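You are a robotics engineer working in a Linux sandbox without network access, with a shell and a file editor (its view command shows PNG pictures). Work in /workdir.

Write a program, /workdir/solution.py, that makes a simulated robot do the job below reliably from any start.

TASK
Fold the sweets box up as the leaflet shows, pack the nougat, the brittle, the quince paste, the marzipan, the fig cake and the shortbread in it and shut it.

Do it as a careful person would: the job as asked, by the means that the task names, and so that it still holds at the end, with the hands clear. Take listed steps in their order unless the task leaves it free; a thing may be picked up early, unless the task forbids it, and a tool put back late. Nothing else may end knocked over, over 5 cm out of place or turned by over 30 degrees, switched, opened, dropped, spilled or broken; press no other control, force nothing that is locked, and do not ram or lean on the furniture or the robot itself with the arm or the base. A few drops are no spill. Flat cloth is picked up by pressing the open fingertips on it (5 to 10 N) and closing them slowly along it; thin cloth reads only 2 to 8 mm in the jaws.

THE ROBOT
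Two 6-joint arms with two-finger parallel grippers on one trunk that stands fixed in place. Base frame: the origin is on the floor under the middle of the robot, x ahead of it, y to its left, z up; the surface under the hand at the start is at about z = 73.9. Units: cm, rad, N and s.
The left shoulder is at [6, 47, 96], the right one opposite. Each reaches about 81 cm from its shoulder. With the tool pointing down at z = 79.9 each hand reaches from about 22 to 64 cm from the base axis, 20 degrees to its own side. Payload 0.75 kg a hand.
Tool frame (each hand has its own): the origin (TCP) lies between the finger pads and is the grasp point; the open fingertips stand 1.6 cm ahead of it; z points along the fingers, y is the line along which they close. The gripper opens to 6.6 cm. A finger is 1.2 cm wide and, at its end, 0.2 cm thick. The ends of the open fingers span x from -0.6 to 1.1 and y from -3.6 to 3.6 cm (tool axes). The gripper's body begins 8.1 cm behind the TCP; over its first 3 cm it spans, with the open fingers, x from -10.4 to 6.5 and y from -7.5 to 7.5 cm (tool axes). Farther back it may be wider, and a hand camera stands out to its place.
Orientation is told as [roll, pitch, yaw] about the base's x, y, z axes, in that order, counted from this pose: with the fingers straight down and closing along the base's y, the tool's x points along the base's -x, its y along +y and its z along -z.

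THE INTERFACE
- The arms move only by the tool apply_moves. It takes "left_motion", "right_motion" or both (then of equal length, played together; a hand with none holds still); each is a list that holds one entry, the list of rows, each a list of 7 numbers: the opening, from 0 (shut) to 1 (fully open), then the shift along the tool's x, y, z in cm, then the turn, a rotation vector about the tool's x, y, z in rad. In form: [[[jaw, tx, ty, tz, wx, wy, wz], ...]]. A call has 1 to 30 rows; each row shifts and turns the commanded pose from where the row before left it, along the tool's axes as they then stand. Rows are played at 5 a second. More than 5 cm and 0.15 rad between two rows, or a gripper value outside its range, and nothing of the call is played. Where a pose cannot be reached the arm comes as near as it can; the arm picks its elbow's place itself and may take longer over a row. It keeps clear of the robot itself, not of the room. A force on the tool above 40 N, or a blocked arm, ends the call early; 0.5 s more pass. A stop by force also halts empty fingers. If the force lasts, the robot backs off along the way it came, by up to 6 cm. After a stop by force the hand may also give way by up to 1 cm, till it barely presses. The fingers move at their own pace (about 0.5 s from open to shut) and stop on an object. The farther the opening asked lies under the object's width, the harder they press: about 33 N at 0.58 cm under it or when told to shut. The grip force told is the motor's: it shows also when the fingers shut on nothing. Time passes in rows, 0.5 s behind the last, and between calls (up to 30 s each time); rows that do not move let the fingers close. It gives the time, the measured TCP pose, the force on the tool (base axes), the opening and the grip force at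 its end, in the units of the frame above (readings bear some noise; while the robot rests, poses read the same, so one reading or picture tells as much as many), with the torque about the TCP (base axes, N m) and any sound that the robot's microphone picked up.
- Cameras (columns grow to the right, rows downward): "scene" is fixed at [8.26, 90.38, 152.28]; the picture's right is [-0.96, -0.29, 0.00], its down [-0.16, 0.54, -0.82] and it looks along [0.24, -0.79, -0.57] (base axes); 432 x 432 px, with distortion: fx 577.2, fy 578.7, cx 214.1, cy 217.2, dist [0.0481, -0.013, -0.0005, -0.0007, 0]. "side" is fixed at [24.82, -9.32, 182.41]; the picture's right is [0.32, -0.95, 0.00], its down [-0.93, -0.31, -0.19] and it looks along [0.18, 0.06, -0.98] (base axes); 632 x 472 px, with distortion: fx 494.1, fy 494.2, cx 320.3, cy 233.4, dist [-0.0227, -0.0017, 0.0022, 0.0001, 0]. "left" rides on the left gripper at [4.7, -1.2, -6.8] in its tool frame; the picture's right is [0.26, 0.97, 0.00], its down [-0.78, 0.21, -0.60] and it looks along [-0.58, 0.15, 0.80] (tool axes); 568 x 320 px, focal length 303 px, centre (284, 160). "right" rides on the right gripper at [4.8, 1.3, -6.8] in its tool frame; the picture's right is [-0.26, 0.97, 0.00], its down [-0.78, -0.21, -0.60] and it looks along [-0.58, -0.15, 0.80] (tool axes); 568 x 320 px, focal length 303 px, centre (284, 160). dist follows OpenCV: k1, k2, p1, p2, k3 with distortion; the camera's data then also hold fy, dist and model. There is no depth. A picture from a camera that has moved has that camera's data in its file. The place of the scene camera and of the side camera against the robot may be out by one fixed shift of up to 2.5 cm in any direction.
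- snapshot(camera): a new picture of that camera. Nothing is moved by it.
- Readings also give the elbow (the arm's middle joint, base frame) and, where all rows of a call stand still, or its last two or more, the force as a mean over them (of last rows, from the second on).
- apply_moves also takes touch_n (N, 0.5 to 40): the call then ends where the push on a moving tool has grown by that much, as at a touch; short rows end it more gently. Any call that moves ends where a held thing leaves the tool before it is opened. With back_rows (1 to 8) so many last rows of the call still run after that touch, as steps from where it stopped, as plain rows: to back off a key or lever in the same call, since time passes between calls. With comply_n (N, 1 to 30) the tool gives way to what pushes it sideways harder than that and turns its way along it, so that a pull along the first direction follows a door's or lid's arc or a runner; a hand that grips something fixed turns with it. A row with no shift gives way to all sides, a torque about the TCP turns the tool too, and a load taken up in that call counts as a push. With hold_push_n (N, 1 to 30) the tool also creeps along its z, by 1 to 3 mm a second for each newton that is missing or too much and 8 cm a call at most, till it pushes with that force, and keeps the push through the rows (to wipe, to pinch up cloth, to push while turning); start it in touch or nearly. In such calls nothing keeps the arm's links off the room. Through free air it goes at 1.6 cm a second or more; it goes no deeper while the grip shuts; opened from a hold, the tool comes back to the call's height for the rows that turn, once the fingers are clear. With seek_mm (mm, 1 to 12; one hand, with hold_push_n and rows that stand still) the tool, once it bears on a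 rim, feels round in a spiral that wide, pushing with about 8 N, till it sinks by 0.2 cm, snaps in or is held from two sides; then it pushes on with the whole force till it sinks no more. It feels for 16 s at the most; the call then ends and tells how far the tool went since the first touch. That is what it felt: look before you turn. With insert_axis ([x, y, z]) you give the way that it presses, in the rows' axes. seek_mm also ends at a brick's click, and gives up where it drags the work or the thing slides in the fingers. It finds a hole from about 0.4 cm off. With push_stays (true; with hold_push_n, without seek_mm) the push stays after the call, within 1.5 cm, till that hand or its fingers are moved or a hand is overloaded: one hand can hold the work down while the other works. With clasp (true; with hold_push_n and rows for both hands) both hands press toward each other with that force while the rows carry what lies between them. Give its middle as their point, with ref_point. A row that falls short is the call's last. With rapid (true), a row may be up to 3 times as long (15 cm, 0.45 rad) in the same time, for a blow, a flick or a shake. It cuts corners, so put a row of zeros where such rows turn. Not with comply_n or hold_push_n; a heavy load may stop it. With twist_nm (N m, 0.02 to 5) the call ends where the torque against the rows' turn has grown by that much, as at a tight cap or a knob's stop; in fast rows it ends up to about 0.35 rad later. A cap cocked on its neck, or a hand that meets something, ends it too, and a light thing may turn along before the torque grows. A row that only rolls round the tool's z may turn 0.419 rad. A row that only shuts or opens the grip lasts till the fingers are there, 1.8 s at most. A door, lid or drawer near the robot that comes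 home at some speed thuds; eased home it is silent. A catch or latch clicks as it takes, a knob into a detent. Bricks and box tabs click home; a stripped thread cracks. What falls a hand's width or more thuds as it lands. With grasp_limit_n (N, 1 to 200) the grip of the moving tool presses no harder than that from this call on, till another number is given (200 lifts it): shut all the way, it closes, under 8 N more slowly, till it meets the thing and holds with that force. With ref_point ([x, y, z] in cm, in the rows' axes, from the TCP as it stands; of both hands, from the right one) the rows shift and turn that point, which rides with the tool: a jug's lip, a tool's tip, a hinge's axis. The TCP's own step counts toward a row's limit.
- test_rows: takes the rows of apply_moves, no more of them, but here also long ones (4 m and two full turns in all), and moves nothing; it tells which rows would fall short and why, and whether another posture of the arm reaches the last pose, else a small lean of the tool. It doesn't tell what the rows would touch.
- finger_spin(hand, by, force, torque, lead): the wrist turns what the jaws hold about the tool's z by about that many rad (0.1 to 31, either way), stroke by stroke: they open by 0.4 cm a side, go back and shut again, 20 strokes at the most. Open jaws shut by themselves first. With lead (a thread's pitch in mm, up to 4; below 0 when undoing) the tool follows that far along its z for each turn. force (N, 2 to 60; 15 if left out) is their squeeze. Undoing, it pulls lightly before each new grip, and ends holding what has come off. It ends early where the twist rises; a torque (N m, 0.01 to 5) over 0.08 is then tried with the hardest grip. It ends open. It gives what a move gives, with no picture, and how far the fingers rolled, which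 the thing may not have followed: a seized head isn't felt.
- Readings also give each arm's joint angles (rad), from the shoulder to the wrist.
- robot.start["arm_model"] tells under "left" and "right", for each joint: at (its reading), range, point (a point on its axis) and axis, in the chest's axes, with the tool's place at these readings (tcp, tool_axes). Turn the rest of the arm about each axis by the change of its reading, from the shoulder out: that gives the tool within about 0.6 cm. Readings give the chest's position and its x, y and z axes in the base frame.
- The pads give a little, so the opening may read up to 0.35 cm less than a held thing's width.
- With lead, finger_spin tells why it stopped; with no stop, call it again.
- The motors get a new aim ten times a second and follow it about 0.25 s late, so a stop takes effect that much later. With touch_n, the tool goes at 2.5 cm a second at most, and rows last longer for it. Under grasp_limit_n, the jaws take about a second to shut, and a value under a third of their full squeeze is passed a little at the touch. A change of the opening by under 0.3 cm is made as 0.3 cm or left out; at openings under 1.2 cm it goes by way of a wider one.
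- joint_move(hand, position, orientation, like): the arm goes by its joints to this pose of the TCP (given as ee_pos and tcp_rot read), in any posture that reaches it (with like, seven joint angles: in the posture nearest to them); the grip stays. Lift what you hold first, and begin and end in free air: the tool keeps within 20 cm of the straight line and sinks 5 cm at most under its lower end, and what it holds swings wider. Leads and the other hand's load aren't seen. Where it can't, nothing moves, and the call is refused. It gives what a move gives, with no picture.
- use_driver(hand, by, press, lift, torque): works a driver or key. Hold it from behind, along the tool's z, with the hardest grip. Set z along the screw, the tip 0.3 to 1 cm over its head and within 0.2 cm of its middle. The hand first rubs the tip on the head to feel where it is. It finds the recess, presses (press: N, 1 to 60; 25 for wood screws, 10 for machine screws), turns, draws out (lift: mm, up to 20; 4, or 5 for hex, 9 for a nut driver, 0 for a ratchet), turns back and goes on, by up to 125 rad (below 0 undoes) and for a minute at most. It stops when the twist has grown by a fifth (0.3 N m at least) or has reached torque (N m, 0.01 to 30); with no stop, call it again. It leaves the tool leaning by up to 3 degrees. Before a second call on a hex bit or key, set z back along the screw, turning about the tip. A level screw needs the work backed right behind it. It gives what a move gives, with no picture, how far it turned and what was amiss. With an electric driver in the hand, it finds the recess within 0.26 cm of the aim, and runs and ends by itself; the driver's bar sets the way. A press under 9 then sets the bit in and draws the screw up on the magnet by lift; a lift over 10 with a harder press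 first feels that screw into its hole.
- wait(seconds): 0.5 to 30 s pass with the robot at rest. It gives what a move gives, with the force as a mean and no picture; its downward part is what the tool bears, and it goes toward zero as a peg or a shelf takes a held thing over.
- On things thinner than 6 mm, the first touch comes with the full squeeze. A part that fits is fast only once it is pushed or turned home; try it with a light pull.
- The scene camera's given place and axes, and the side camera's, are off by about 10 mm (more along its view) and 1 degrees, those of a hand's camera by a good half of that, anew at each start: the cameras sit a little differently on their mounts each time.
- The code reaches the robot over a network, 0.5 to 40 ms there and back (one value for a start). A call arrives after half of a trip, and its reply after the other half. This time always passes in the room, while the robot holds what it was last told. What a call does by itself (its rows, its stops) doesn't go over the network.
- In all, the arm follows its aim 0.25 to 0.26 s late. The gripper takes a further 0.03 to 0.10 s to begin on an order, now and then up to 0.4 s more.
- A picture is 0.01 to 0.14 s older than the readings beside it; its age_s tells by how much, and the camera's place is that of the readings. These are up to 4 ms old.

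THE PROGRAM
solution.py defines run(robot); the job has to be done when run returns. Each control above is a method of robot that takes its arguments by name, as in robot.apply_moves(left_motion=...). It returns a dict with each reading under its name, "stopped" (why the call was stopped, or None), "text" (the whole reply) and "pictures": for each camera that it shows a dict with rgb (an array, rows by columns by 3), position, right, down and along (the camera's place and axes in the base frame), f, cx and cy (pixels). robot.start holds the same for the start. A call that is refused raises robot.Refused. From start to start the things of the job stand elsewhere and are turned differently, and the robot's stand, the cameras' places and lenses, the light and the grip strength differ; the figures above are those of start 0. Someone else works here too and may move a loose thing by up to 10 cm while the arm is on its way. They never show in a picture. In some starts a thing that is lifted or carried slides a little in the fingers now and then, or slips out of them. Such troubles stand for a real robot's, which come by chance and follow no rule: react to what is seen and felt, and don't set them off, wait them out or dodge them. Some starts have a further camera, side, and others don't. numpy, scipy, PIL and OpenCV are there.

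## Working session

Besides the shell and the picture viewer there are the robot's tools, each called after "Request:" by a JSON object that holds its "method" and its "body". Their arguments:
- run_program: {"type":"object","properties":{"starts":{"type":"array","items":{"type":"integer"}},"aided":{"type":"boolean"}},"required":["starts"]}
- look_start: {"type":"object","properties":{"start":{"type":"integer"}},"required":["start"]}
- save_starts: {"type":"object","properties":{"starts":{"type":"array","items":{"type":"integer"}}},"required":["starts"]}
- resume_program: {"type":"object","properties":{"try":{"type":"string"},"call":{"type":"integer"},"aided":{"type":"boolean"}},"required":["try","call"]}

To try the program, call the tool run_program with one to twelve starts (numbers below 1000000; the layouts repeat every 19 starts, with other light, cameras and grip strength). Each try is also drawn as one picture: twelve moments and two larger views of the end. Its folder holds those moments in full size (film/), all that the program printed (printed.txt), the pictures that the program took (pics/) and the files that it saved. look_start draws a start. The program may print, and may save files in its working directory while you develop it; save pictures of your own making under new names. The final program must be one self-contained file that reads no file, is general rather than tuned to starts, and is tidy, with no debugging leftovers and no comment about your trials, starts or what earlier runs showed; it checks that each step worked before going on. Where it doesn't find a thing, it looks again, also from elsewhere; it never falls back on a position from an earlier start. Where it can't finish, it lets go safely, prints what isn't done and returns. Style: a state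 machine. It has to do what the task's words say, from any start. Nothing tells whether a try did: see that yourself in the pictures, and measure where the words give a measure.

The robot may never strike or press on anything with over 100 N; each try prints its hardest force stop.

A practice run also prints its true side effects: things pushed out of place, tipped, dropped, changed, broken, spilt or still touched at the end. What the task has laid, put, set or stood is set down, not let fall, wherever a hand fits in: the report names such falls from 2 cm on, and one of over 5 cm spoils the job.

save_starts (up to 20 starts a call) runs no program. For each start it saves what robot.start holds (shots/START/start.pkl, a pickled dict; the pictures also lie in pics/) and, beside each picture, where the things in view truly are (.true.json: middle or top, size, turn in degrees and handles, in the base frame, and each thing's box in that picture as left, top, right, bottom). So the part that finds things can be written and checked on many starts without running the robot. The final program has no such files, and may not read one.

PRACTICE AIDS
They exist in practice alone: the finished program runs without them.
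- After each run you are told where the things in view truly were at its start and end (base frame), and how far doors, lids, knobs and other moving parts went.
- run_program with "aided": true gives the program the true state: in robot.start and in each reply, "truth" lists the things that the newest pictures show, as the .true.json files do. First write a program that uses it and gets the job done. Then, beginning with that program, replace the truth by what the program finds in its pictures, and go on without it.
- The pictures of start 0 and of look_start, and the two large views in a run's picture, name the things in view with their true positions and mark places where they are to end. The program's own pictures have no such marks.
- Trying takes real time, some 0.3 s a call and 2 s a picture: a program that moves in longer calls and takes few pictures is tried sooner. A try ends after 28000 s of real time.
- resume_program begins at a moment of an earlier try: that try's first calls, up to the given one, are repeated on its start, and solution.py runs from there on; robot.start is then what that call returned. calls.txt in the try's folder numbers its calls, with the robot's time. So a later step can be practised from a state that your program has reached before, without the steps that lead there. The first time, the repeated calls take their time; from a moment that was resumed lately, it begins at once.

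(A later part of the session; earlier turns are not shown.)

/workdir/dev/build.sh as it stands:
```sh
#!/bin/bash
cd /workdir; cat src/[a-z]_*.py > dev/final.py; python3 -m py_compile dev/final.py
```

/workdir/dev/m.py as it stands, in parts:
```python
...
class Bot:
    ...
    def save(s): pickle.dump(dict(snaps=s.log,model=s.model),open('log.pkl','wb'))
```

View /workdir/runs/111_start1001/film.png

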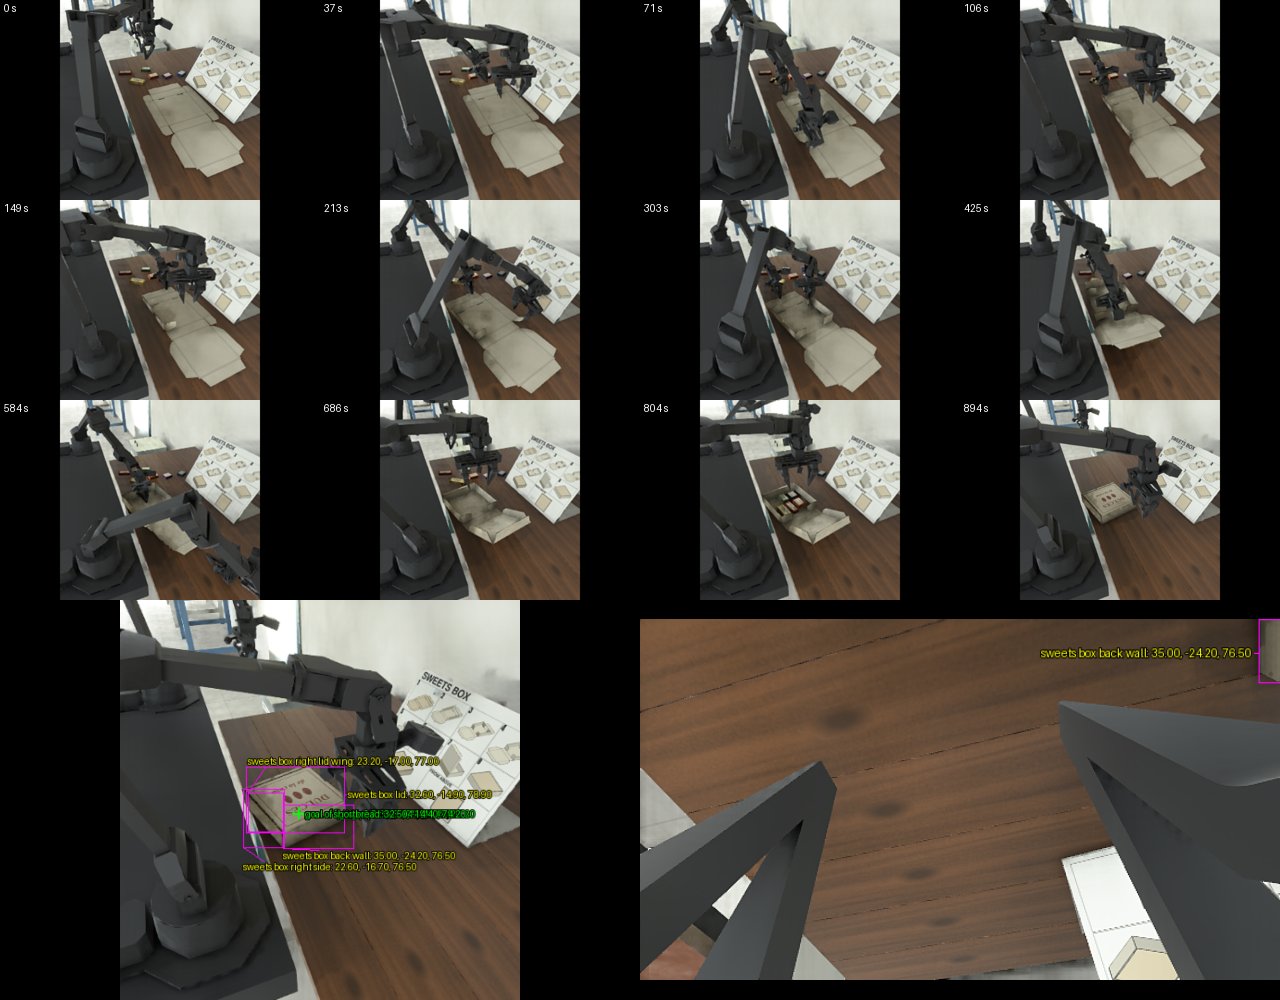

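View /workdir/runs/111_start1003/film.png

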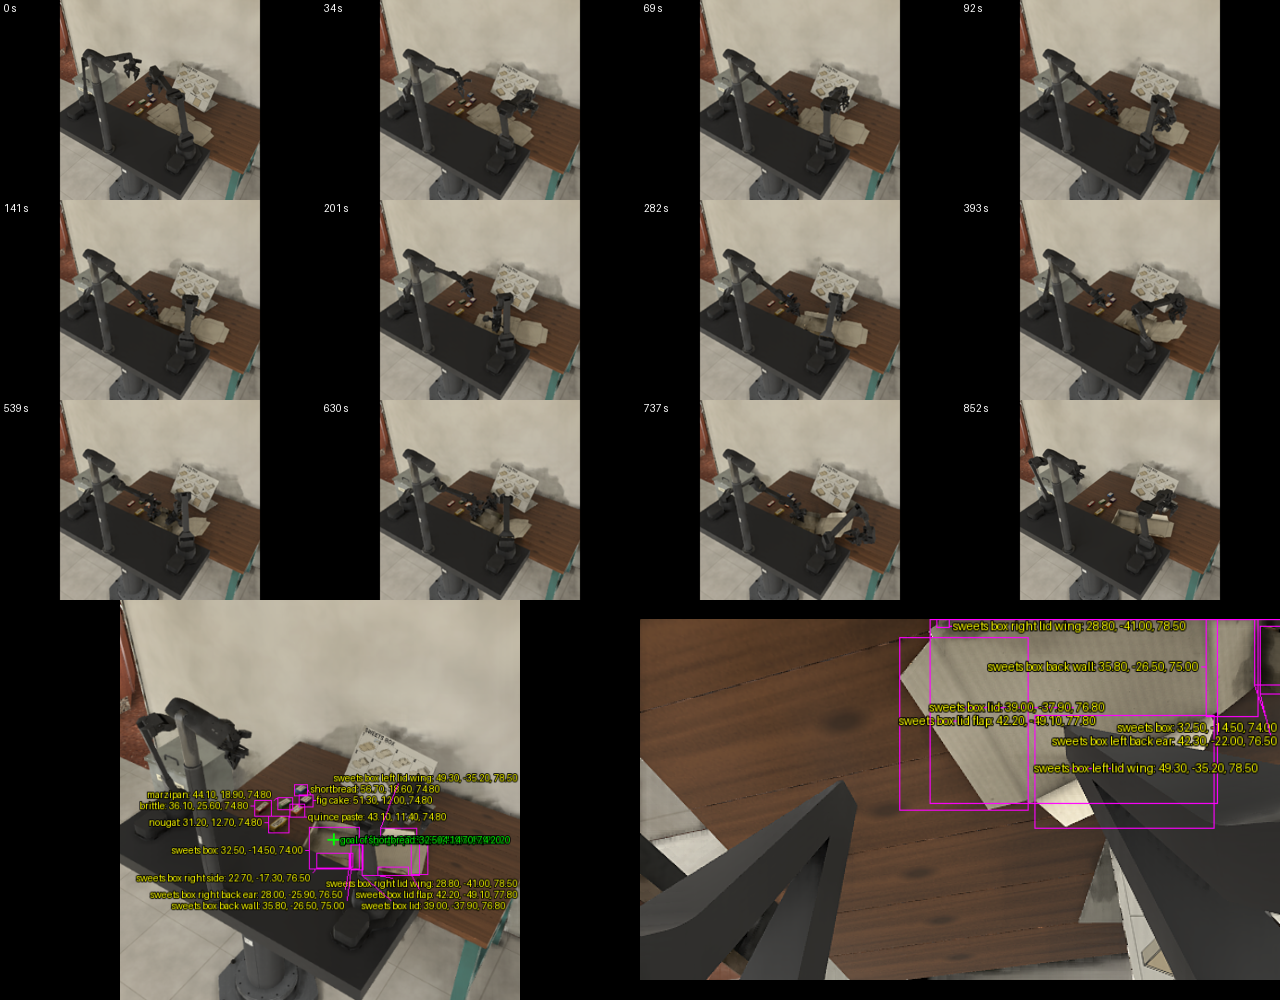

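```bash
cd /workdir; ls -la --time-style=full-iso runs/111_start100*/calls.txt runs/111_start1001/solution.py; cat dev/pics.py | head -20; python3 - <<'E'
from PIL import Image, ImageDraw
import glob
fs=[f'runs/111_start1003/pics/{n}_right.png' for n in (507,520,531,544,561,568)]
W=Image.new('RGB',(568*2,320*3))
for i,f in enumerate(fs):
    im=Image.open(f).convert('RGB'); ImageDraw.Draw(im).text((5,5),f[-13:],fill='yellow'); W.paste(im,(568*(i%2),320*(i//2)))
W.save('/tmp/a.png')
E
grep -n "" runs/111_start1003/calls.txt | grep snapshot | tail -12
```

```text
-rw-r--r-- 1 agent agent 13097 1970-01-01 00:00:00.000000000 +0000 runs/111_start1001/calls.txt
-rw-r--r-- 1 agent agent 84200 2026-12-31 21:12:02.486393142 +0000 runs/111_start1001/solution.py
-rw-r--r-- 1 agent agent 16169 1970-01-01 00:00:00.000000000 +0000 runs/111_start1002/calls.txt
-rw-r--r-- 1 agent agent 12998 1970-01-01 00:00:00.000000000 +0000 runs/111_start1003/calls.txt
-rw-r--r-- 1 agent agent 15501 1970-01-01 00:00:00.000000000 +0000 runs/111_start1004/calls.txt
"""python3 dev/pics.py run:call ... -> view/a.png"""
import sys,pickle,glob,cv2,numpy as np
ims=[]
for a in sys.argv[1:]:
    r,c=a.split(':'); d=glob.glob(f'/workdir/runs/{r}')[0]
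    for k in c.split(','):
        im=pickle.load(open(f'{d}/snaps/{k}.pkl','rb'))['pic']['rgb'].copy(); cv2.putText(im,f'{r}:{k}',(4,14),0,.5,(255,0,0),1); ims.append(im)
while len(ims)%2: ims.append(ims[0]*0)
cv2.imwrite('/workdir/view/a.png',np.vstack([np.hstack(ims[i:i+2]) for i in range(0,len(ims),2)])[...,::-1])
438:438 660.7 s snapshot
450:450 677.5 s snapshot
457:457 686.0 s snapshot
469:469 707.0 s snapshot
480:480 732.1 s snapshot
492:492 754.1 s snapshot
508:508 778.8 s snapshot
515:515 786.5 s snapshot
526:526 802.8 s snapshot
533:533 810.6 s snapshot
544:544 826.8 s snapshot
550:550 833.7 s snapshot
```

View /tmp/a.png

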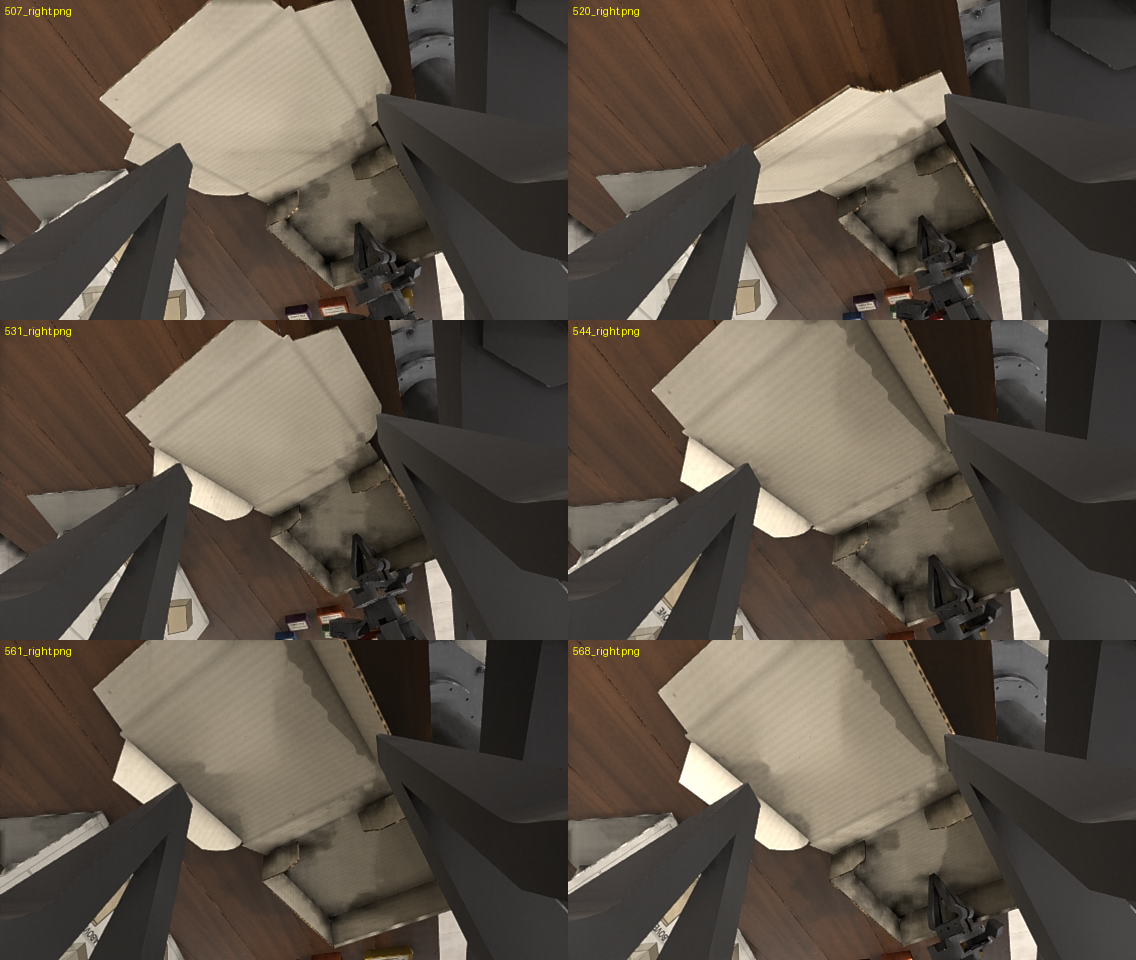

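```bash
cd /workdir; cat src/b_vision.py
```

```text
# ----------------------------------------------------------------------------------------------------- the box

Panel = namedtuple('Panel', 'name parent hinge outward outline')
SIDES = {'near': -1, 'far': 1}
CARD = 0.3
FLOOR, WALL, LID = 10.15, 4.9, 19.3
EAR_CREASE, WING_CREASE = 9.85, 9.7


def blank_panels():
    """The panels of the flat blank in box axes, each after the one that it is hinged to."""
    def strip(name, parent, *half):
        hinge = half[0][1]
        outline = np.array([*half, *[(-u, v) for u, v in half[::-1]]])
        return Panel(name, parent, vec(0, hinge, 0), vec(0, np.sign(hinge), 0), outline)

    panels = [strip('floor', None, (10.15, -10.15), (10.15, 10.15)),
              strip('front wall', 'floor', (10.25, 10.15), (10.25, 15.05)),
              strip('wall top', 'front wall', (9.85, 15.05), (9.85, 15.65)),
              strip('inner wall', 'wall top', (9.85, 15.65), (9.85, 20.37)),
              strip('back wall', 'floor', (10.15, -10.15), (10.15, -15.05)),
              strip('lid', 'back wall', (9.7, -15.05), (9.7, -34.35)),
              strip('flap', 'lid', (9.27, -34.35), (8.1, -38.49))]
    for side, s in SIDES.items():
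        def part(name, parent, hinge, outward, *outline):
            return Panel(f'{side} {name}', parent, vec(*hinge, 0), vec(*outward, 0), np.array(outline) * [s, 1])

        panels += [part('side', 'floor', (s * FLOOR, 0), (s, 0),
                        (10.15, -9.85), (15.04, -9.85), (15.04, 9.85), (10.15, 9.85)),
                   part('front ear', f'{side} side', (0, EAR_CREASE), (0, 1),
                        (10.46, 9.85), (14.85, 9.85), (14.85, 13.85), (13.9, 15.77), (10.46, 15.77)),
                   part('back ear', f'{side} side', (0, -EAR_CREASE), (0, -1),
                        (10.46, -9.85), (14.85, -9.85), (14.85, -13.47), (13.9, -15.45), (10.46, -15.45)),
                   part('wing', 'lid', (s * WING_CREASE, 0), (s, 0), (9.7, -15.4), (10.27, -15.68), (11.6, -16.6),
                        (12.95, -18.43), (13.82, -20.3), (13.82, -32.2), (9.7, -33.75))]
    return panels


PANELS = blank_panels()
BOX_KEYS = ['x', 'y', 'yaw'] + [panel.name for panel in PANELS[1:]]


def spins(axis, angles):
    return Rotation.from_rotvec(np.outer(np.radians(angles), axis)).as_matrix()


def box_faces(states, eye):
    """For rows of values in the order of BOX_KEYS: the corners of each panel's face towards the eye."""
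    frames = {'floor': (spins(UP, states[:, 2]), np.c_[states[:, :2], np.full(len(states), CARD / 2)])}
    for panel, angles in zip(PANELS[1:], states[:, 3:].T):
        (R, t), Q = frames[panel.parent], spins(np.cross(panel.outward, UP), angles)
        frames[panel.name] = R @ Q, t + np.einsum('nij,nj->ni', R, panel.hinge - Q @ panel.hinge)
    faces = []
    for panel in PANELS:
        R, t = frames[panel.name]
        corners = t[:, None] + np.einsum('nij,kj->nki', R[:, :, :2], panel.outline)
        facing = np.tanh(((eye - t) * R[:, :, 2]).sum(1))
        faces.append(corners + (CARD / 2 * facing[:, None] * R[:, :, 2])[:, None])
    return faces


class Box(dict):
    """What is known of the box: its place, its yaw and the angle of each crease."""

    def __init__(self, **known):
        super().__init__(dict.fromkeys(BOX_KEYS, 0.0), **known)

    def placed(self, x, y, yaw):
        return Box(**{**self, 'x': x, 'y': y, 'yaw': yaw})

    @property
    def pose(self):
        return vec(self['x'], self['y'], self['yaw'])

    @property
    def axes(self):
        return turned(UP, self['yaw'])

    @property
    def U(self):
        return self.axes[:, 0]

    @property
    def V(self):
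        return self.axes[:, 1]

    def at(self, u, v, z):
        return vec(self['x'], self['y'], 0) + self.axes @ vec(u, v, z)

    def local(self, p):
        return self.axes.T @ (p - self.at(0, 0, 0))


# ------------------------------------------------------------------------------------------------------ vision

FINGER = np.array([[-0.5, 0, 1.6], [0.5, 0, 1.6], [0.5, 0.17, 1.6], [-0.5, 0.17, 1.6],
                   [-1.42, 0.25, -1], [1.27, 0.16, -1], [1.0, 1.33, -1], [-1.42, 0.9, -1]])
FINGER_ROOT = np.array([[-3, 0.6, -5.5], [1.9, 3.4, -5.5], [2.4, 0.5, -5.5], [-3, 3.4, -5.5], [2, 2, -3],
                        [2.8, 3.4, -4.5]])
CARD_TINT = vec(0.06, 0.15)


def search(score, mean, spread, rounds=8, count=90):
    """Maximises a score of rows of values by drawing them ever closer round the best ones."""
    random, best = np.random.default_rng(0), mean
    for _ in range(rounds):
        trials = np.vstack([best, mean + spread * random.normal(size=(count, len(mean)))])
        elite = trials[np.argsort(-score(trials))[:max(10, count // 12)]]
        best, mean, spread = elite[0], elite.mean(0), 0.75 * elite.std(0) + 0.25 * spread
    return best


def soft_step(x, width):
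    return 0.5 + 0.5 * np.tanh(x / width)


def pixels(image, points, order=1):
    return map_coordinates(image, [points[..., 1], points[..., 0]], order=order, mode='constant')


def tints(rgb):
    """Log ratios of red to green and of green to blue: they hardly change with shade or exposure."""
    logs = np.log(rgb + 2.0)
    return logs[..., :2] - logs[..., 1:]


class Camera:
    """A hand camera: its mount, measured from the fingertips, and the colour cast of its pictures."""

    def __init__(self, hand):
        self.hand = hand
        picture = hand.rig.call('snapshot', camera=hand.name)['pictures'][hand.name]
        p, R = hand.pose()
        self.place = R.T @ (picture['position'] - TABLE - p)
        self.axes = np.array([picture['right'], picture['down'], picture['along']]) @ R
        self.focus, self.centre = picture['f'], vec(picture['cx'], picture['cy']) - 0.5
        self.shape = picture['rgb'].shape[:2]
        on_fingers = cv2.erode(self.finger_mask(hand.opening()), np.ones((41, 41))) > 0
        self.grey = np.median(tints(picture['rgb'][on_fingers]), axis=0)
        self.card = self.grey + CARD_TINT

    def image_of(self, q):
        """Pixels of points in the camera's axes."""
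        return q[..., :2] / np.maximum(q[..., 2:], 0.5) * self.focus + self.centre

    def fingers(self, corners, opening, place):
        return [self.image_of(((corners + vec(0, opening / 2, 0)) * vec(1, s, 1) - TIP - place) @ self.axes.T)
                for s in (-1, 1)]

    def finger_mask(self, opening):
        mask = np.zeros(self.shape, np.uint8)
        for points in self.fingers(np.vstack([FINGER, FINGER_ROOT]), opening, self.place):
            cv2.fillConvexPoly(mask, cv2.convexHull(points.astype(np.int32)), 1)
        return cv2.dilate(mask, np.ones((7, 7)))

    def aim(self, target, R, distance):
        """The waypoint from which the target shows just above the gap between the fingers."""
        return dict(p=target - R @ (distance * unit(vec(0, -0.1, 1)) @ self.axes + self.place), R=R)

    def shoot(self):
        rgb = self.hand.rig.call('snapshot', camera=self.hand.name)['pictures'][self.hand.name]['rgb']
        return View(self, rgb, self.hand.joints(), self.hand.opening())

    def learn_card(self, views):
        """Moves the tint of card to where the bright pixels near it are densest."""
        colours = np.vstack([view.colour[::4, ::4].reshape(-1, 3) for view in views])
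        found = tints(colours)
        for width in (0.05, 0.05, 0.04, 0.04, 0.03, 0.03):
            weights = colours[:, 1] ** 2 * np.exp(-0.5 * (((found - self.card) / width) ** 2).sum(1))
            self.card = weights @ found / (weights.sum() + 1e-9)

    def learn_mount(self, views):
        """Finds the camera's place from the outline of the open fingers, which stay dark in every view."""
        brightest = np.log(np.max([view.colour[..., 1] for view in views], axis=0) + 2)
        opening, edges = views[0].opening, []
        for points in self.fingers(FINGER, opening, self.place):
            hull = cv2.convexHull(points.astype(np.float32), clockwise=True, returnPoints=False).ravel()
            edges.append(np.array([(a, b) for a, b in zip(hull, np.roll(hull, -1)) if min(a, b) < 4]))

        def contrast(image, reach, places):
            total, along = 0, np.linspace(0.05, 0.95, 12)[:, None]
            for points, pairs in zip(self.fingers(FINGER, opening, places[:, None]), edges):
                a, b = points[:, pairs[:, 0], None], points[:, pairs[:, 1], None]
                out = (b - a)[..., ::-1] * vec(-1, 1) / norm(b - a, axis=-1, keepdims=True) * reach
                step = pixels(image, a + along * (b - a) + out) - pixels(image, a + along * (b - a) - out)
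                lengths = norm(FINGER[pairs[:, 0]] - FINGER[pairs[:, 1]], axis=1)
                total = total + np.clip(step, -0.8, 0.8).mean(2) @ lengths
            return total

        for reach, spread in ((8, 0.6), (3, 0.15), (1.2, 0.05)):
            image = cv2.GaussianBlur(brightest, (0, 0), reach / 2)
            self.place = search(lambda places: contrast(image, reach, places), self.place, np.full(3, spread), 6, 300)


class View:
    """One picture with the joints at which it was taken."""

    def __init__(self, camera, rgb, joints, opening):
        self.camera, self.joints, self.opening = camera, joints, opening
        self.colour = cv2.GaussianBlur(rgb.astype(np.float32), (0, 0), 0.9)
        self.refresh()

    def refresh(self):
        """Applies the present calibration. `cardness` is 1 on card, -1 on the background and 0 on the robot."""
        camera = self.camera
        p, R = camera.hand.pose_at(self.joints)
        self.eye, self.axes = p + R @ camera.place, camera.axes @ R.T
        self.free = 1.0 - camera.finger_mask(self.opening)
        red, yellow = np.moveaxis(tints(self.colour) - camera.card, -1, 0)
        coloured = soft_step(np.maximum(np.abs(red) - 0.09, yellow - 0.16), 0.03)
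        grey = soft_step(-yellow - 0.07, 0.02) * (1 - coloured * (red > 0))
        card = (1 - coloured) * (1 - grey) * self.free
        green = self.colour[..., 1]
        level = np.percentile(green[card > 0.5], 60) if (card > 0.5).sum() > 100 else 120
        lit, dazzled = soft_step(green / level - 0.4, 0.1), soft_step(self.colour.max(2) - 248, 4)
        bright = soft_step(green / level - 0.9, 0.15)
        self.cardness = (card * lit - coloured * (1 - grey) - 0.5 * grey * bright) * (1 - dazzled) * self.free

    def seen(self, points):
        """Points in the camera's axes."""
        return (points - self.eye) @ self.axes.T

    def spread_out(self, image, centre, half, cell):
        """An image of this view as it lies on a level square round the centre."""
        steps = np.arange(-half, half, cell)
        x, y = np.meshgrid(steps, steps)
        q = self.seen(centre + np.dstack([x, y, 0 * x]))
        where = self.camera.image_of(q).astype(np.float32)
        where[q[..., 2] < 1] = -1
        return cv2.remap(image.astype(np.float32), where, None, cv2.INTER_LINEAR)


class Plan:
    """The cardness of a view spread out on the table top, to be compared with the outlines of solids."""

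    def __init__(self, view, centre, half=45, cell=0.36):
        self.eye, self.corner, self.cell = view.eye, centre[:2] - half, cell
        self.values = view.spread_out(view.cardness, centre, half, cell)

    def cells(self, points):
        """Where the lines of sight through the points meet the table."""
        stretch = self.eye[2] / np.maximum(self.eye[2] - points[..., 2:], 1)
        return (self.eye[:2] + (points[..., :2] - self.eye[:2]) * stretch - self.corner) / self.cell

    def covers(self, faces):
        polygons = [np.round(16 * self.cells(face)).astype(np.int32) for face in faces]
        for corners in zip(*polygons):
            mask = np.zeros(self.values.shape, np.uint8)
            for polygon in corners:
                cv2.fillConvexPoly(mask, polygon, 1, shift=4)
            yield mask

    def scores(self, faces):
        """The sum of the image, in cm2, under each of the solids."""
        return np.array([cv2.mean(self.values, mask)[0] * cv2.countNonZero(mask)
                         for mask in self.covers(faces)]) * self.cell ** 2


def outline_samples():
    """Points along all panel edges, as the indices of two corners, the share of the way, and the panel."""
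    samples, first = [], 0
    for number, panel in enumerate(PANELS):
        count = len(panel.outline)
        for a in range(count):
            b = (a + 1) % count
            n = max(1, int(norm(panel.outline[b] - panel.outline[a]) / 0.6))
            samples += [(first + a, first + b, (i + 0.5) / n, number) for i in range(n)]
        first += count
    a, b, share, number = np.array(samples).T
    return a.astype(int), b.astype(int), share[:, None], number.astype(int)


class BoxFit:
    """Fits the box to one view: by the area of card first, then by the edges of its outline.

    `spreads` names the values that may have changed, each with how far. The view itself may be off by a small
    shift and turn of the camera, the last six unknowns.
    """
    FROM, TO, SHARE, PANEL = outline_samples()

    def __init__(self, view, box, spreads, wobble=(0.05, 0.003)):
        self.view, self.keys = view, list(spreads)
        self.known = np.array([box[key] for key in BOX_KEYS])
        self.columns = [BOX_KEYS.index(key) for key in self.keys]
        self.expected = np.r_[self.known[self.columns], np.zeros(6)]
        self.spread = np.r_[list(spreads.values()), np.repeat(wobble, 3)]
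        self.x = self.expected.copy()
        self.plan = Plan(view, box.at(0, -9, 0))

    def faces(self, rows):
        states = np.tile(self.known, (len(rows), 1))
        states[:, self.columns] = rows[:, :len(self.keys)]
        return box_faces(states, self.view.eye)

    def by_area(self, count=90):
        mean, spread = self.expected[:-6], self.spread[:-6]
        self.x[:-6] = search(lambda rows: self.plan.scores(self.faces(rows)) - (((rows - mean) / spread) ** 2).sum(1),
                             mean, spread, 9, count)
        return self

    def in_image(self, rows, points):
        turns = Rotation.from_rotvec(rows[:, -3:]).as_matrix()
        return self.view.camera.image_of(np.einsum('nij,nkj->nki', turns, self.view.seen(points)) + rows[:, None, -6:-3])

    def outline(self, rows):
        corners = np.concatenate(self.faces(rows), axis=1)
        return self.in_image(rows, corners[:, self.FROM] * (1 - self.SHARE) + corners[:, self.TO] * self.SHARE)

    def silhouette(self):
        """Which samples should show against the background, and their outward normals in the image."""
        def normals(corners, middles):
            along = corners[self.TO] - corners[self.FROM]
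            out = along[:, ::-1] * vec(1, -1) / (norm(along, axis=1, keepdims=True) + 1e-9)
            return out * np.sign(((corners[self.FROM] - middles[self.PANEL]) * out).sum(1, keepdims=True))

        rows = self.x[None]
        faces = self.faces(rows)
        corners, middles = np.hstack(faces)[0], np.array([face[0].mean(0) for face in faces])
        points = corners[self.FROM] * (1 - self.SHARE) + corners[self.TO] * self.SHARE
        beside = self.plan.cells(points) + 2 * normals(self.plan.cells(corners), self.plan.cells(middles))
        shown = (pixels(next(self.plan.covers(faces)), beside, 0) == 0) & (self.view.seen(points)[:, 2] > 4)
        return shown, normals(self.in_image(rows, corners[None])[0], self.in_image(rows, middles[None])[0])

    def edges(self, points, normals, reach):
        """How far along its normal each point has an edge from card to background, and whether it has one."""
        steps = np.arange(-reach - 4, reach + 4.1, 0.5)
        lines = points[:, None] + steps[:, None] * normals[:, None]
        slope = np.abs(np.gradient(pixels(self.view.colour[..., 1], lines), axis=1))[:, 8:-8]
        cardness = pixels(self.view.cardness, lines)
        inside, outside = cardness[:, :-16] + cardness[:, 3:-13], -cardness[:, 16:] - cardness[:, 13:-3]
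        strength = slope * np.clip(np.minimum(inside, 2 * outside), 0, 1) * (1 - 0.4 * np.abs(steps[8:-8]) / reach)
        row, best = np.arange(len(points)), strength[:, 1:-1].argmax(1) + 1
        before, peak, after = (slope[row, best + i] for i in (-1, 0, 1))
        between = np.clip(0.5 * (before - after) / np.minimum(before - 2 * peak + after, -1e-6), -1, 1)
        return steps[8 + best] + 0.5 * between, strength[row, best] > 1.2

    def by_edges(self, reaches=(10, 7, 5, 3, 3)):
        nudges = np.diag(self.spread * 1e-3)
        for reach in reaches:
            (shown, normals), points = self.silhouette(), self.outline(np.vstack([self.x, self.x + nudges]))
            offsets, found = self.edges(points[0], normals, reach)
            used = shown & found
            J = ((points[1:, used] - points[0, used]) * normals[used]).sum(2).T / 1e-3
            step, noise = np.zeros(len(self.x)), max(0.7, reach / 5)
            for _ in range(5):
                weights = 0.3 / (noise ** 2 + (offsets[used] - J @ step) ** 2)
                self.information = J.T @ (weights[:, None] * J) + np.eye(len(step))
                pull = J.T @ (weights * offsets[used]) + (self.expected - self.x) / self.spread
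                step = np.linalg.solve(self.information, pull)
            self.x = self.x + step * self.spread
        clear = np.all([np.abs(pixels(self.view.cardness, points[0] + d * normals)) > 0.25 for d in (-4, 4)], axis=0)
        self.matched = int((used & (np.abs(offsets) < 2)).sum())
        self.quality = self.matched / max(40, (shown & (clear | used)).sum())
        return self

    def values(self):
        return dict(zip(self.keys, self.x))

    def covariance(self):
        return np.linalg.inv(self.information) * np.outer(self.spread, self.spread)

    def doubt(self):
        """The largest standard error of the values."""
        return np.sqrt(np.diag(self.covariance())[:-6].max())


def calibrate(views, box):
    """Finds each arm's joint offsets and camera tilt, and the pose of the flat blank, from views of it.

    Returns how many of each hand's views agree with the result.
    """
    cameras = list(dict.fromkeys(view.camera for view in views))
    mounts = {camera: (camera.place, camera.axes) for camera in cameras}
    spread = np.tile(np.radians([1.2, 1.2, 1.5, 2.5, 2.5, 2.5, 0.5, 0.5, 0.5]), len(cameras))
    unsteady = np.diag(np.repeat([0.05, 0.002], 3) ** 2)

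    def adopt(x):
        box.update(zip(BOX_KEYS, x[:3]))
        for camera, part in zip(cameras, np.split(x[3:], len(cameras))):
            (place, axes), tilt = mounts[camera], spin(part[6:])
            camera.hand.offsets, camera.place, camera.axes = part[:6], tilt @ place, axes @ tilt.T

    def sighting(view, rough):
        """The blank's origin and axes as the camera saw them, and the weights of their errors."""
        view.refresh()
        guess = Box(**BoxFit(view, box, dict(x=2.5, y=2.5, yaw=4)).by_area(60).values()) if rough else box
        fit = BoxFit(view, guess, {}, (1.5, 0.06))
        fit.by_edges((16, 12, 8, 5, 3, 3) if rough else (5, 3, 3))
        turn, weights = spin(fit.x[3:]), np.linalg.cholesky(np.linalg.inv(fit.covariance() + unsteady)).T
        origin = turn @ view.seen(guess.at(0, 0, 0)) + fit.x[:3]
        return view, origin, turn @ view.axes @ guess.axes, weights * (fit.quality > 0.5)

    def errors(x, sightings):
        adopt(x)
        rows = []
        for view, origin, axes, weights in sightings:
            p, R = view.camera.hand.pose_at(view.joints)
            to_camera = view.camera.axes @ R.T
            turn = axes @ (to_camera @ box.axes).T
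            shift = origin - turn @ to_camera @ (box.at(0, 0, 0) - p - R @ view.camera.place)
            rows.append(weights @ np.r_[shift, rotvec(turn)])
        return np.r_[np.ravel(rows), x[3:] / spread]

    x = np.r_[box.pose, np.zeros(len(spread))]
    for rough in (True, False):
        sightings = [sighting(view, rough) for view in views]
        x = least_squares(errors, x, x_scale=np.r_[1, 1, 2, spread], loss='soft_l1', f_scale=2, max_nfev=20,
                          args=(sightings,)).x
        misfit = norm(errors(x, sightings)[:6 * len(views)].reshape(-1, 6), axis=1)
    good = [view for (view, _, _, weights), error in zip(sightings, misfit) if weights.any() and error < 8]
    return [sum(view.camera is camera for view in good) for camera in cameras]


# -------------------------------------------------------------------------------------------------- the sweets

Sweet = namedtuple('Sweet', 'length width tint slot')
Sighting = namedtuple('Sighting', 'p yaw score')
SWEET_HEIGHT = 1.85
SWEETS = {'nougat': Sweet(9, 3.8, (0.23, 0.85), (-4.9, -3.8)),
          'brittle': Sweet(8.5, 3, (0.85, 0.13), (-0.15, -3.8)),
          'quince paste': Sweet(6, 4.2, (0.66, 0.55), (4.8, -2.9)),
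          'marzipan': Sweet(6.2, 3.6, (-0.22, 0.42), (0, 4.6)),
          'fig cake': Sweet(5.2, 4.4, (0.34, -0.26), (5.2, 4.2)),
          'shortbread': Sweet(5, 4, (-0.3, -0.35), (-5.2, 4.4))}


def find_sweet(view, sweet, centre, half):
    """Looks round the centre, on its level, for a pale label within a border of the sweet's colour.

    The score is 1 for a perfect match in full view.
    """
    found, tint = tints(view.colour) - view.camera.grey, np.array(sweet.tint)
    along = (found - CARD_TINT) @ unit(tint - CARD_TINT) / norm(tint - CARD_TINT)
    aside = norm(found - CARD_TINT - np.clip(along, 0, 1.4)[..., None] * (tint - CARD_TINT), axis=2)
    lit = view.free * soft_step(view.colour.max(2) / np.percentile(view.colour.max(2), 95) - 0.25, 0.06)
    pale = soft_step(0.15 - norm(found - CARD_TINT, axis=2), 0.04) * lit
    own = soft_step(along - 0.55, 0.15) * soft_step(0.1 + 0.12 * along - aside, 0.04) * lit
    clues = np.dstack([pale - own, own - pale])

    def best(centre, half, cell, yaws):
        steps = np.arange(-int(5.5 / cell), int(5.5 / cell) + 1) * cell
        (x, y), half = np.meshgrid(steps, steps), half + steps[-1]
        image, sightings = view.spread_out(clues, centre + SWEET_HEIGHT * UP, half, cell), []
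        for yaw in yaws:
            beyond = np.maximum(np.abs(x * cos(yaw) + y * sin(yaw)) - 0.41 * sweet.length,
                                np.abs(y * cos(yaw) - x * sin(yaw)) - 0.385 * sweet.width)
            label = np.clip(0.5 - beyond / cell, 0, 1)
            border = np.clip(0.5 - (beyond - 0.4) / cell, 0, 1) - label
            inner, outer = (cv2.matchTemplate(image[..., i], (part / part.sum()).astype(np.float32), cv2.TM_CCORR)
                            for i, part in enumerate((label, border)))
            _, score, _, place = cv2.minMaxLoc(np.minimum(inner, outer) / 2 + (inner + outer) / 4)
            sightings.append(Sighting(centre + (vec(*place, 0) * cell - (half - steps[-1]) * vec(1, 1, 0)), yaw, score))
        return max(sightings, key=lambda sighting: sighting.score)

    rough = best(centre, half, 0.25, np.arange(0, 180, 8))
    return best(rough.p, 0.8, 0.08, rough.yaw + np.arange(-9, 10, 1.5))
```

```bash
cd /workdir; cat dev/harness.py 2>/dev/null || ls dev; cat dev/stage.sh; cat runs/111_start1003/pics/520_right.json | head -c 900
```

```text
# ---- development harness (not part of the final program)
import pickle, time, os, traceback
RESUME = None
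STOP = None
np.set_printoptions(precision=2, suppress=True, linewidth=220, legacy='1.25')
def dbg(*a):
    with open('dbg.txt', 'a') as f: f.write(' '.join(map(str, a)) + '\n')
TRUE = {'near': 'right', 'far': 'left'}
def true_name(k):
    w = k.split(); n = ' '.join(TRUE.get(x, x) for x in w)
    return 'lid flap' if k == 'flap' else n.replace('wing', 'lid wing')
def short(k): return ''.join(w[0] for w in k.split())
class Spy:
    def __init__(s, robot, start): s.r, s.start, s.Refused, s.n, s.job, s.truth, s.pics = robot, start, robot.Refused, 0, None, {}, 0
    def __getattr__(s, control):
        def call(**k):
            s.n += 1
            try: r = getattr(s.r, control)(**k)
            except s.Refused as e: s.n -= 1; dbg('-', control, 'REFUSED', e); raise
            fr = [f.name for f in traceback.extract_stack()[:-1] if f.name not in ('call', 'play', 'move', 'step', 'run', '<module>', '<listcomp>', '<lambda>')][-2:]
            if control == 'snapshot':
                s.truth = {t['name'].replace('sweets box ', ''): t for t in r.get('truth', [])}; s.pics += 1
                pickle.dump(dict(cam=k['camera'], pic=r['pictures'][k['camera']], read={a: b for a, b in r.items() if a not in ('pictures', 'text', 'truth')}, truth=s.truth), open(f'snaps/{s.n}.pkl', 'wb'))
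            elif s.job:
                s.job.rig.reply.update(r); out = []
                for h in (s.job.left, s.job.right):
                    if h.name + '_motion' in k or k.get('hand') == h.name:
                        p, R = h.pose(); e = '' if 'hand' in k else f'e{(p - h.p).round(1)}'
                        out.append(f"{h.name[0]}{s.job.box.local(p).round(1)}{e} F{h.force().round().astype(int)} j{h.opening()} g{h.reading('finger_force')}" + (f" T{h.reading('torque')}" if TORQUE else ''))
                dbg(s.n, f"{r['time_s']:.0f}s", '.'.join(fr), *out, r['stopped'] or '', *[l for l in r['text'].splitlines() if not l.startswith(('left_', 'right_', 'time_s', 'chest', 'left joints', 'right joints', 'stops so far'))])
            return r
        return call
def true_state(T):
    b = T.get('sweets box'); out = f"{b['centre'][:2]} {(b['yaw']) % 360 - 180:.1f} t{b.get('tilt')}" if b else ''
    return out + ' ' + ' '.join(f"{short(k)}={T[true_name(k)]['now']:.0f}" for k in BOX_KEYS[3:] if abs(T.get(true_name(k), {}).get('now', 0)) > 1)
HAND = ('offsets', 'bias', 'jaw', 'q', 'sent', 'slack', 'f', 'm', 'p', 'R')
def run(robot):
    os.makedirs('snaps', exist_ok=True); os.makedirs('states', exist_ok=True); t0 = time.time()
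    saved = RESUME and min([dict(pickle.load(open('/workdir/runs/%s/states/%d.pkl' % r, 'rb')), call=r[1]) for r in RESUME],
                           key=lambda d: abs(d['reply']['time_s'] - robot.start['time_s']) + norm(vec(*d['reply']['right_ee_pos']) - robot.start['right_ee_pos']))
    spy = Spy(robot, dict(robot.start, **({**saved['reply'], 'arm_model': saved['model']} if saved else {})))
    job = spy.job = Job(spy)
    if saved:
        spy.n = saved['call']; job.box = Box(**saved['box']); job.index, job.failures, job.held_down, job.rig.heard = saved['rest']
        job.index = job.states.index(saved['state']) if saved['state'] in job.states else job.index
        job.sweets = {k: Sighting(*v) for k, v in saved['sweets'].items()}
        for h in (job.left, job.right):
            vars(h).update(saved[h.name]); c = job.cameras[h.name] = Camera.__new__(Camera); vars(c).update(saved['cam' + h.name], hand=h)
        if saved['state'][0] != 'pack': job.view = True
    edges = BoxFit.by_edges
    def by_edges(fit, *a):
        edges(fit, *a)
        if fit.keys: dbg(f"   fit {spy.n} q{fit.quality:.2f} n{fit.matched} d{fit.doubt():.1f}", *[f'{short(k)}={v:.1f}' for k, v in fit.values().items()], '| TRUE', true_state(spy.truth))
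        return fit
    BoxFit.by_edges = by_edges
    G = Job.step.__globals__; finder, cal = G['find_sweet'], G['calibrate']
    def find(view, sweet, *a):
        f = finder(view, sweet, *a); n = [k for k, v in SWEETS.items() if v is sweet][0]; t = spy.truth.get(n)
        dbg(f'   sweet {spy.n} {n} {f.p.round(1)} {f.yaw:.0f} s{f.score:.2f}', *(['err', (f.p - t['centre'])[:2].round(1), round((f.yaw - t['yaw'] + 90) % 180 - 90), 'tilt', t.get('tilt')] if t else []))
        return f
    def calib(views, box):
        r = cal(views, box); dbg('   calibrated', r, len(views), box.pose, '| TRUE', true_state(spy.truth), *[np.degrees(h.offsets).round(1) for h in (job.left, job.right)]); return r
    G['find_sweet'], G['calibrate'] = find, calib
    G['print'] = lambda *a: (dbg('!!!', *a), __import__('builtins').print(*[str(x)[:130] for x in a]))
    try:
        while EXP(job, spy) if EXP else True:
            state = job.states[job.index]
            d = dict(model=spy.start['arm_model'], reply={k: v for k, v in job.rig.reply.items() if k not in ('pictures', 'truth')}, box=dict(job.box), state=state,
                     rest=(job.index, job.failures, job.held_down and tuple(job.held_down), job.rig.heard), sweets={k: tuple(v) for k, v in job.sweets.items()})
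            for h in (job.left, job.right):
                d[h.name] = {k: getattr(h, k) for k in HAND}
                if h.name in job.cameras: d['cam' + h.name] = {k: v for k, v in vars(job.cameras[h.name]).items() if k != 'hand'}
            pickle.dump(d, open(f'states/{spy.n}.pkl', 'wb'))
            dbg(f"=== {state} call {spy.n} sim {job.rig.reply['time_s']:.0f} real {time.time() - t0:.0f} at {time.strftime('%H:%M:%S')} pics {spy.pics}")
            if STOP and state[:len(STOP)] == STOP or sum(job.failures.values()) >= MAXFAIL or not job.step(): break
    except Exception as e:
        dbg(traceback.format_exc()); print('CRASH', repr(e))
    finally:
        dbg(f"=== end call {spy.n} sim {job.rig.reply['time_s']:.0f} real {time.time() - t0:.0f} at {time.strftime('%H:%M:%S')}")
MAXFAIL = 99
TORQUE = False
EXP = None
def peek(job, *cams, need='wall top'):
    for cam in cams or ('scene', 'left', 'right'):
        job.rig.robot.snapshot(camera=cam)
        if need in job.rig.robot.truth: break
    T = job.rig.robot.truth; dbg('   peek', job.rig.robot.n, cam, true_state(T), *[f"{short(k)}:{T[k]['now']}" for k in ('front wall', 'wall top', 'inner wall') if k in T])
#!/bin/bash
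# usage: dev/stage.sh "RESUME=('091_start3',120); STOP=('curl',); MAXFAIL=2"
cd /workdir; dev/build.sh && (cat dev/final.py dev/harness.py; echo "$1") > solution.py && python3 -m py_compile solution.py
{"position": [29.78, -54.34, 111.57], "right": [-0.9052, 0.4249, 0.0095], "down": [0.3319, 0.6926, 0.6404], "along": [0.2655, 0.5828, -0.768], "f": 303.4, "cx": 284.0, "cy": 160.0, "age_s": 0.043}
```

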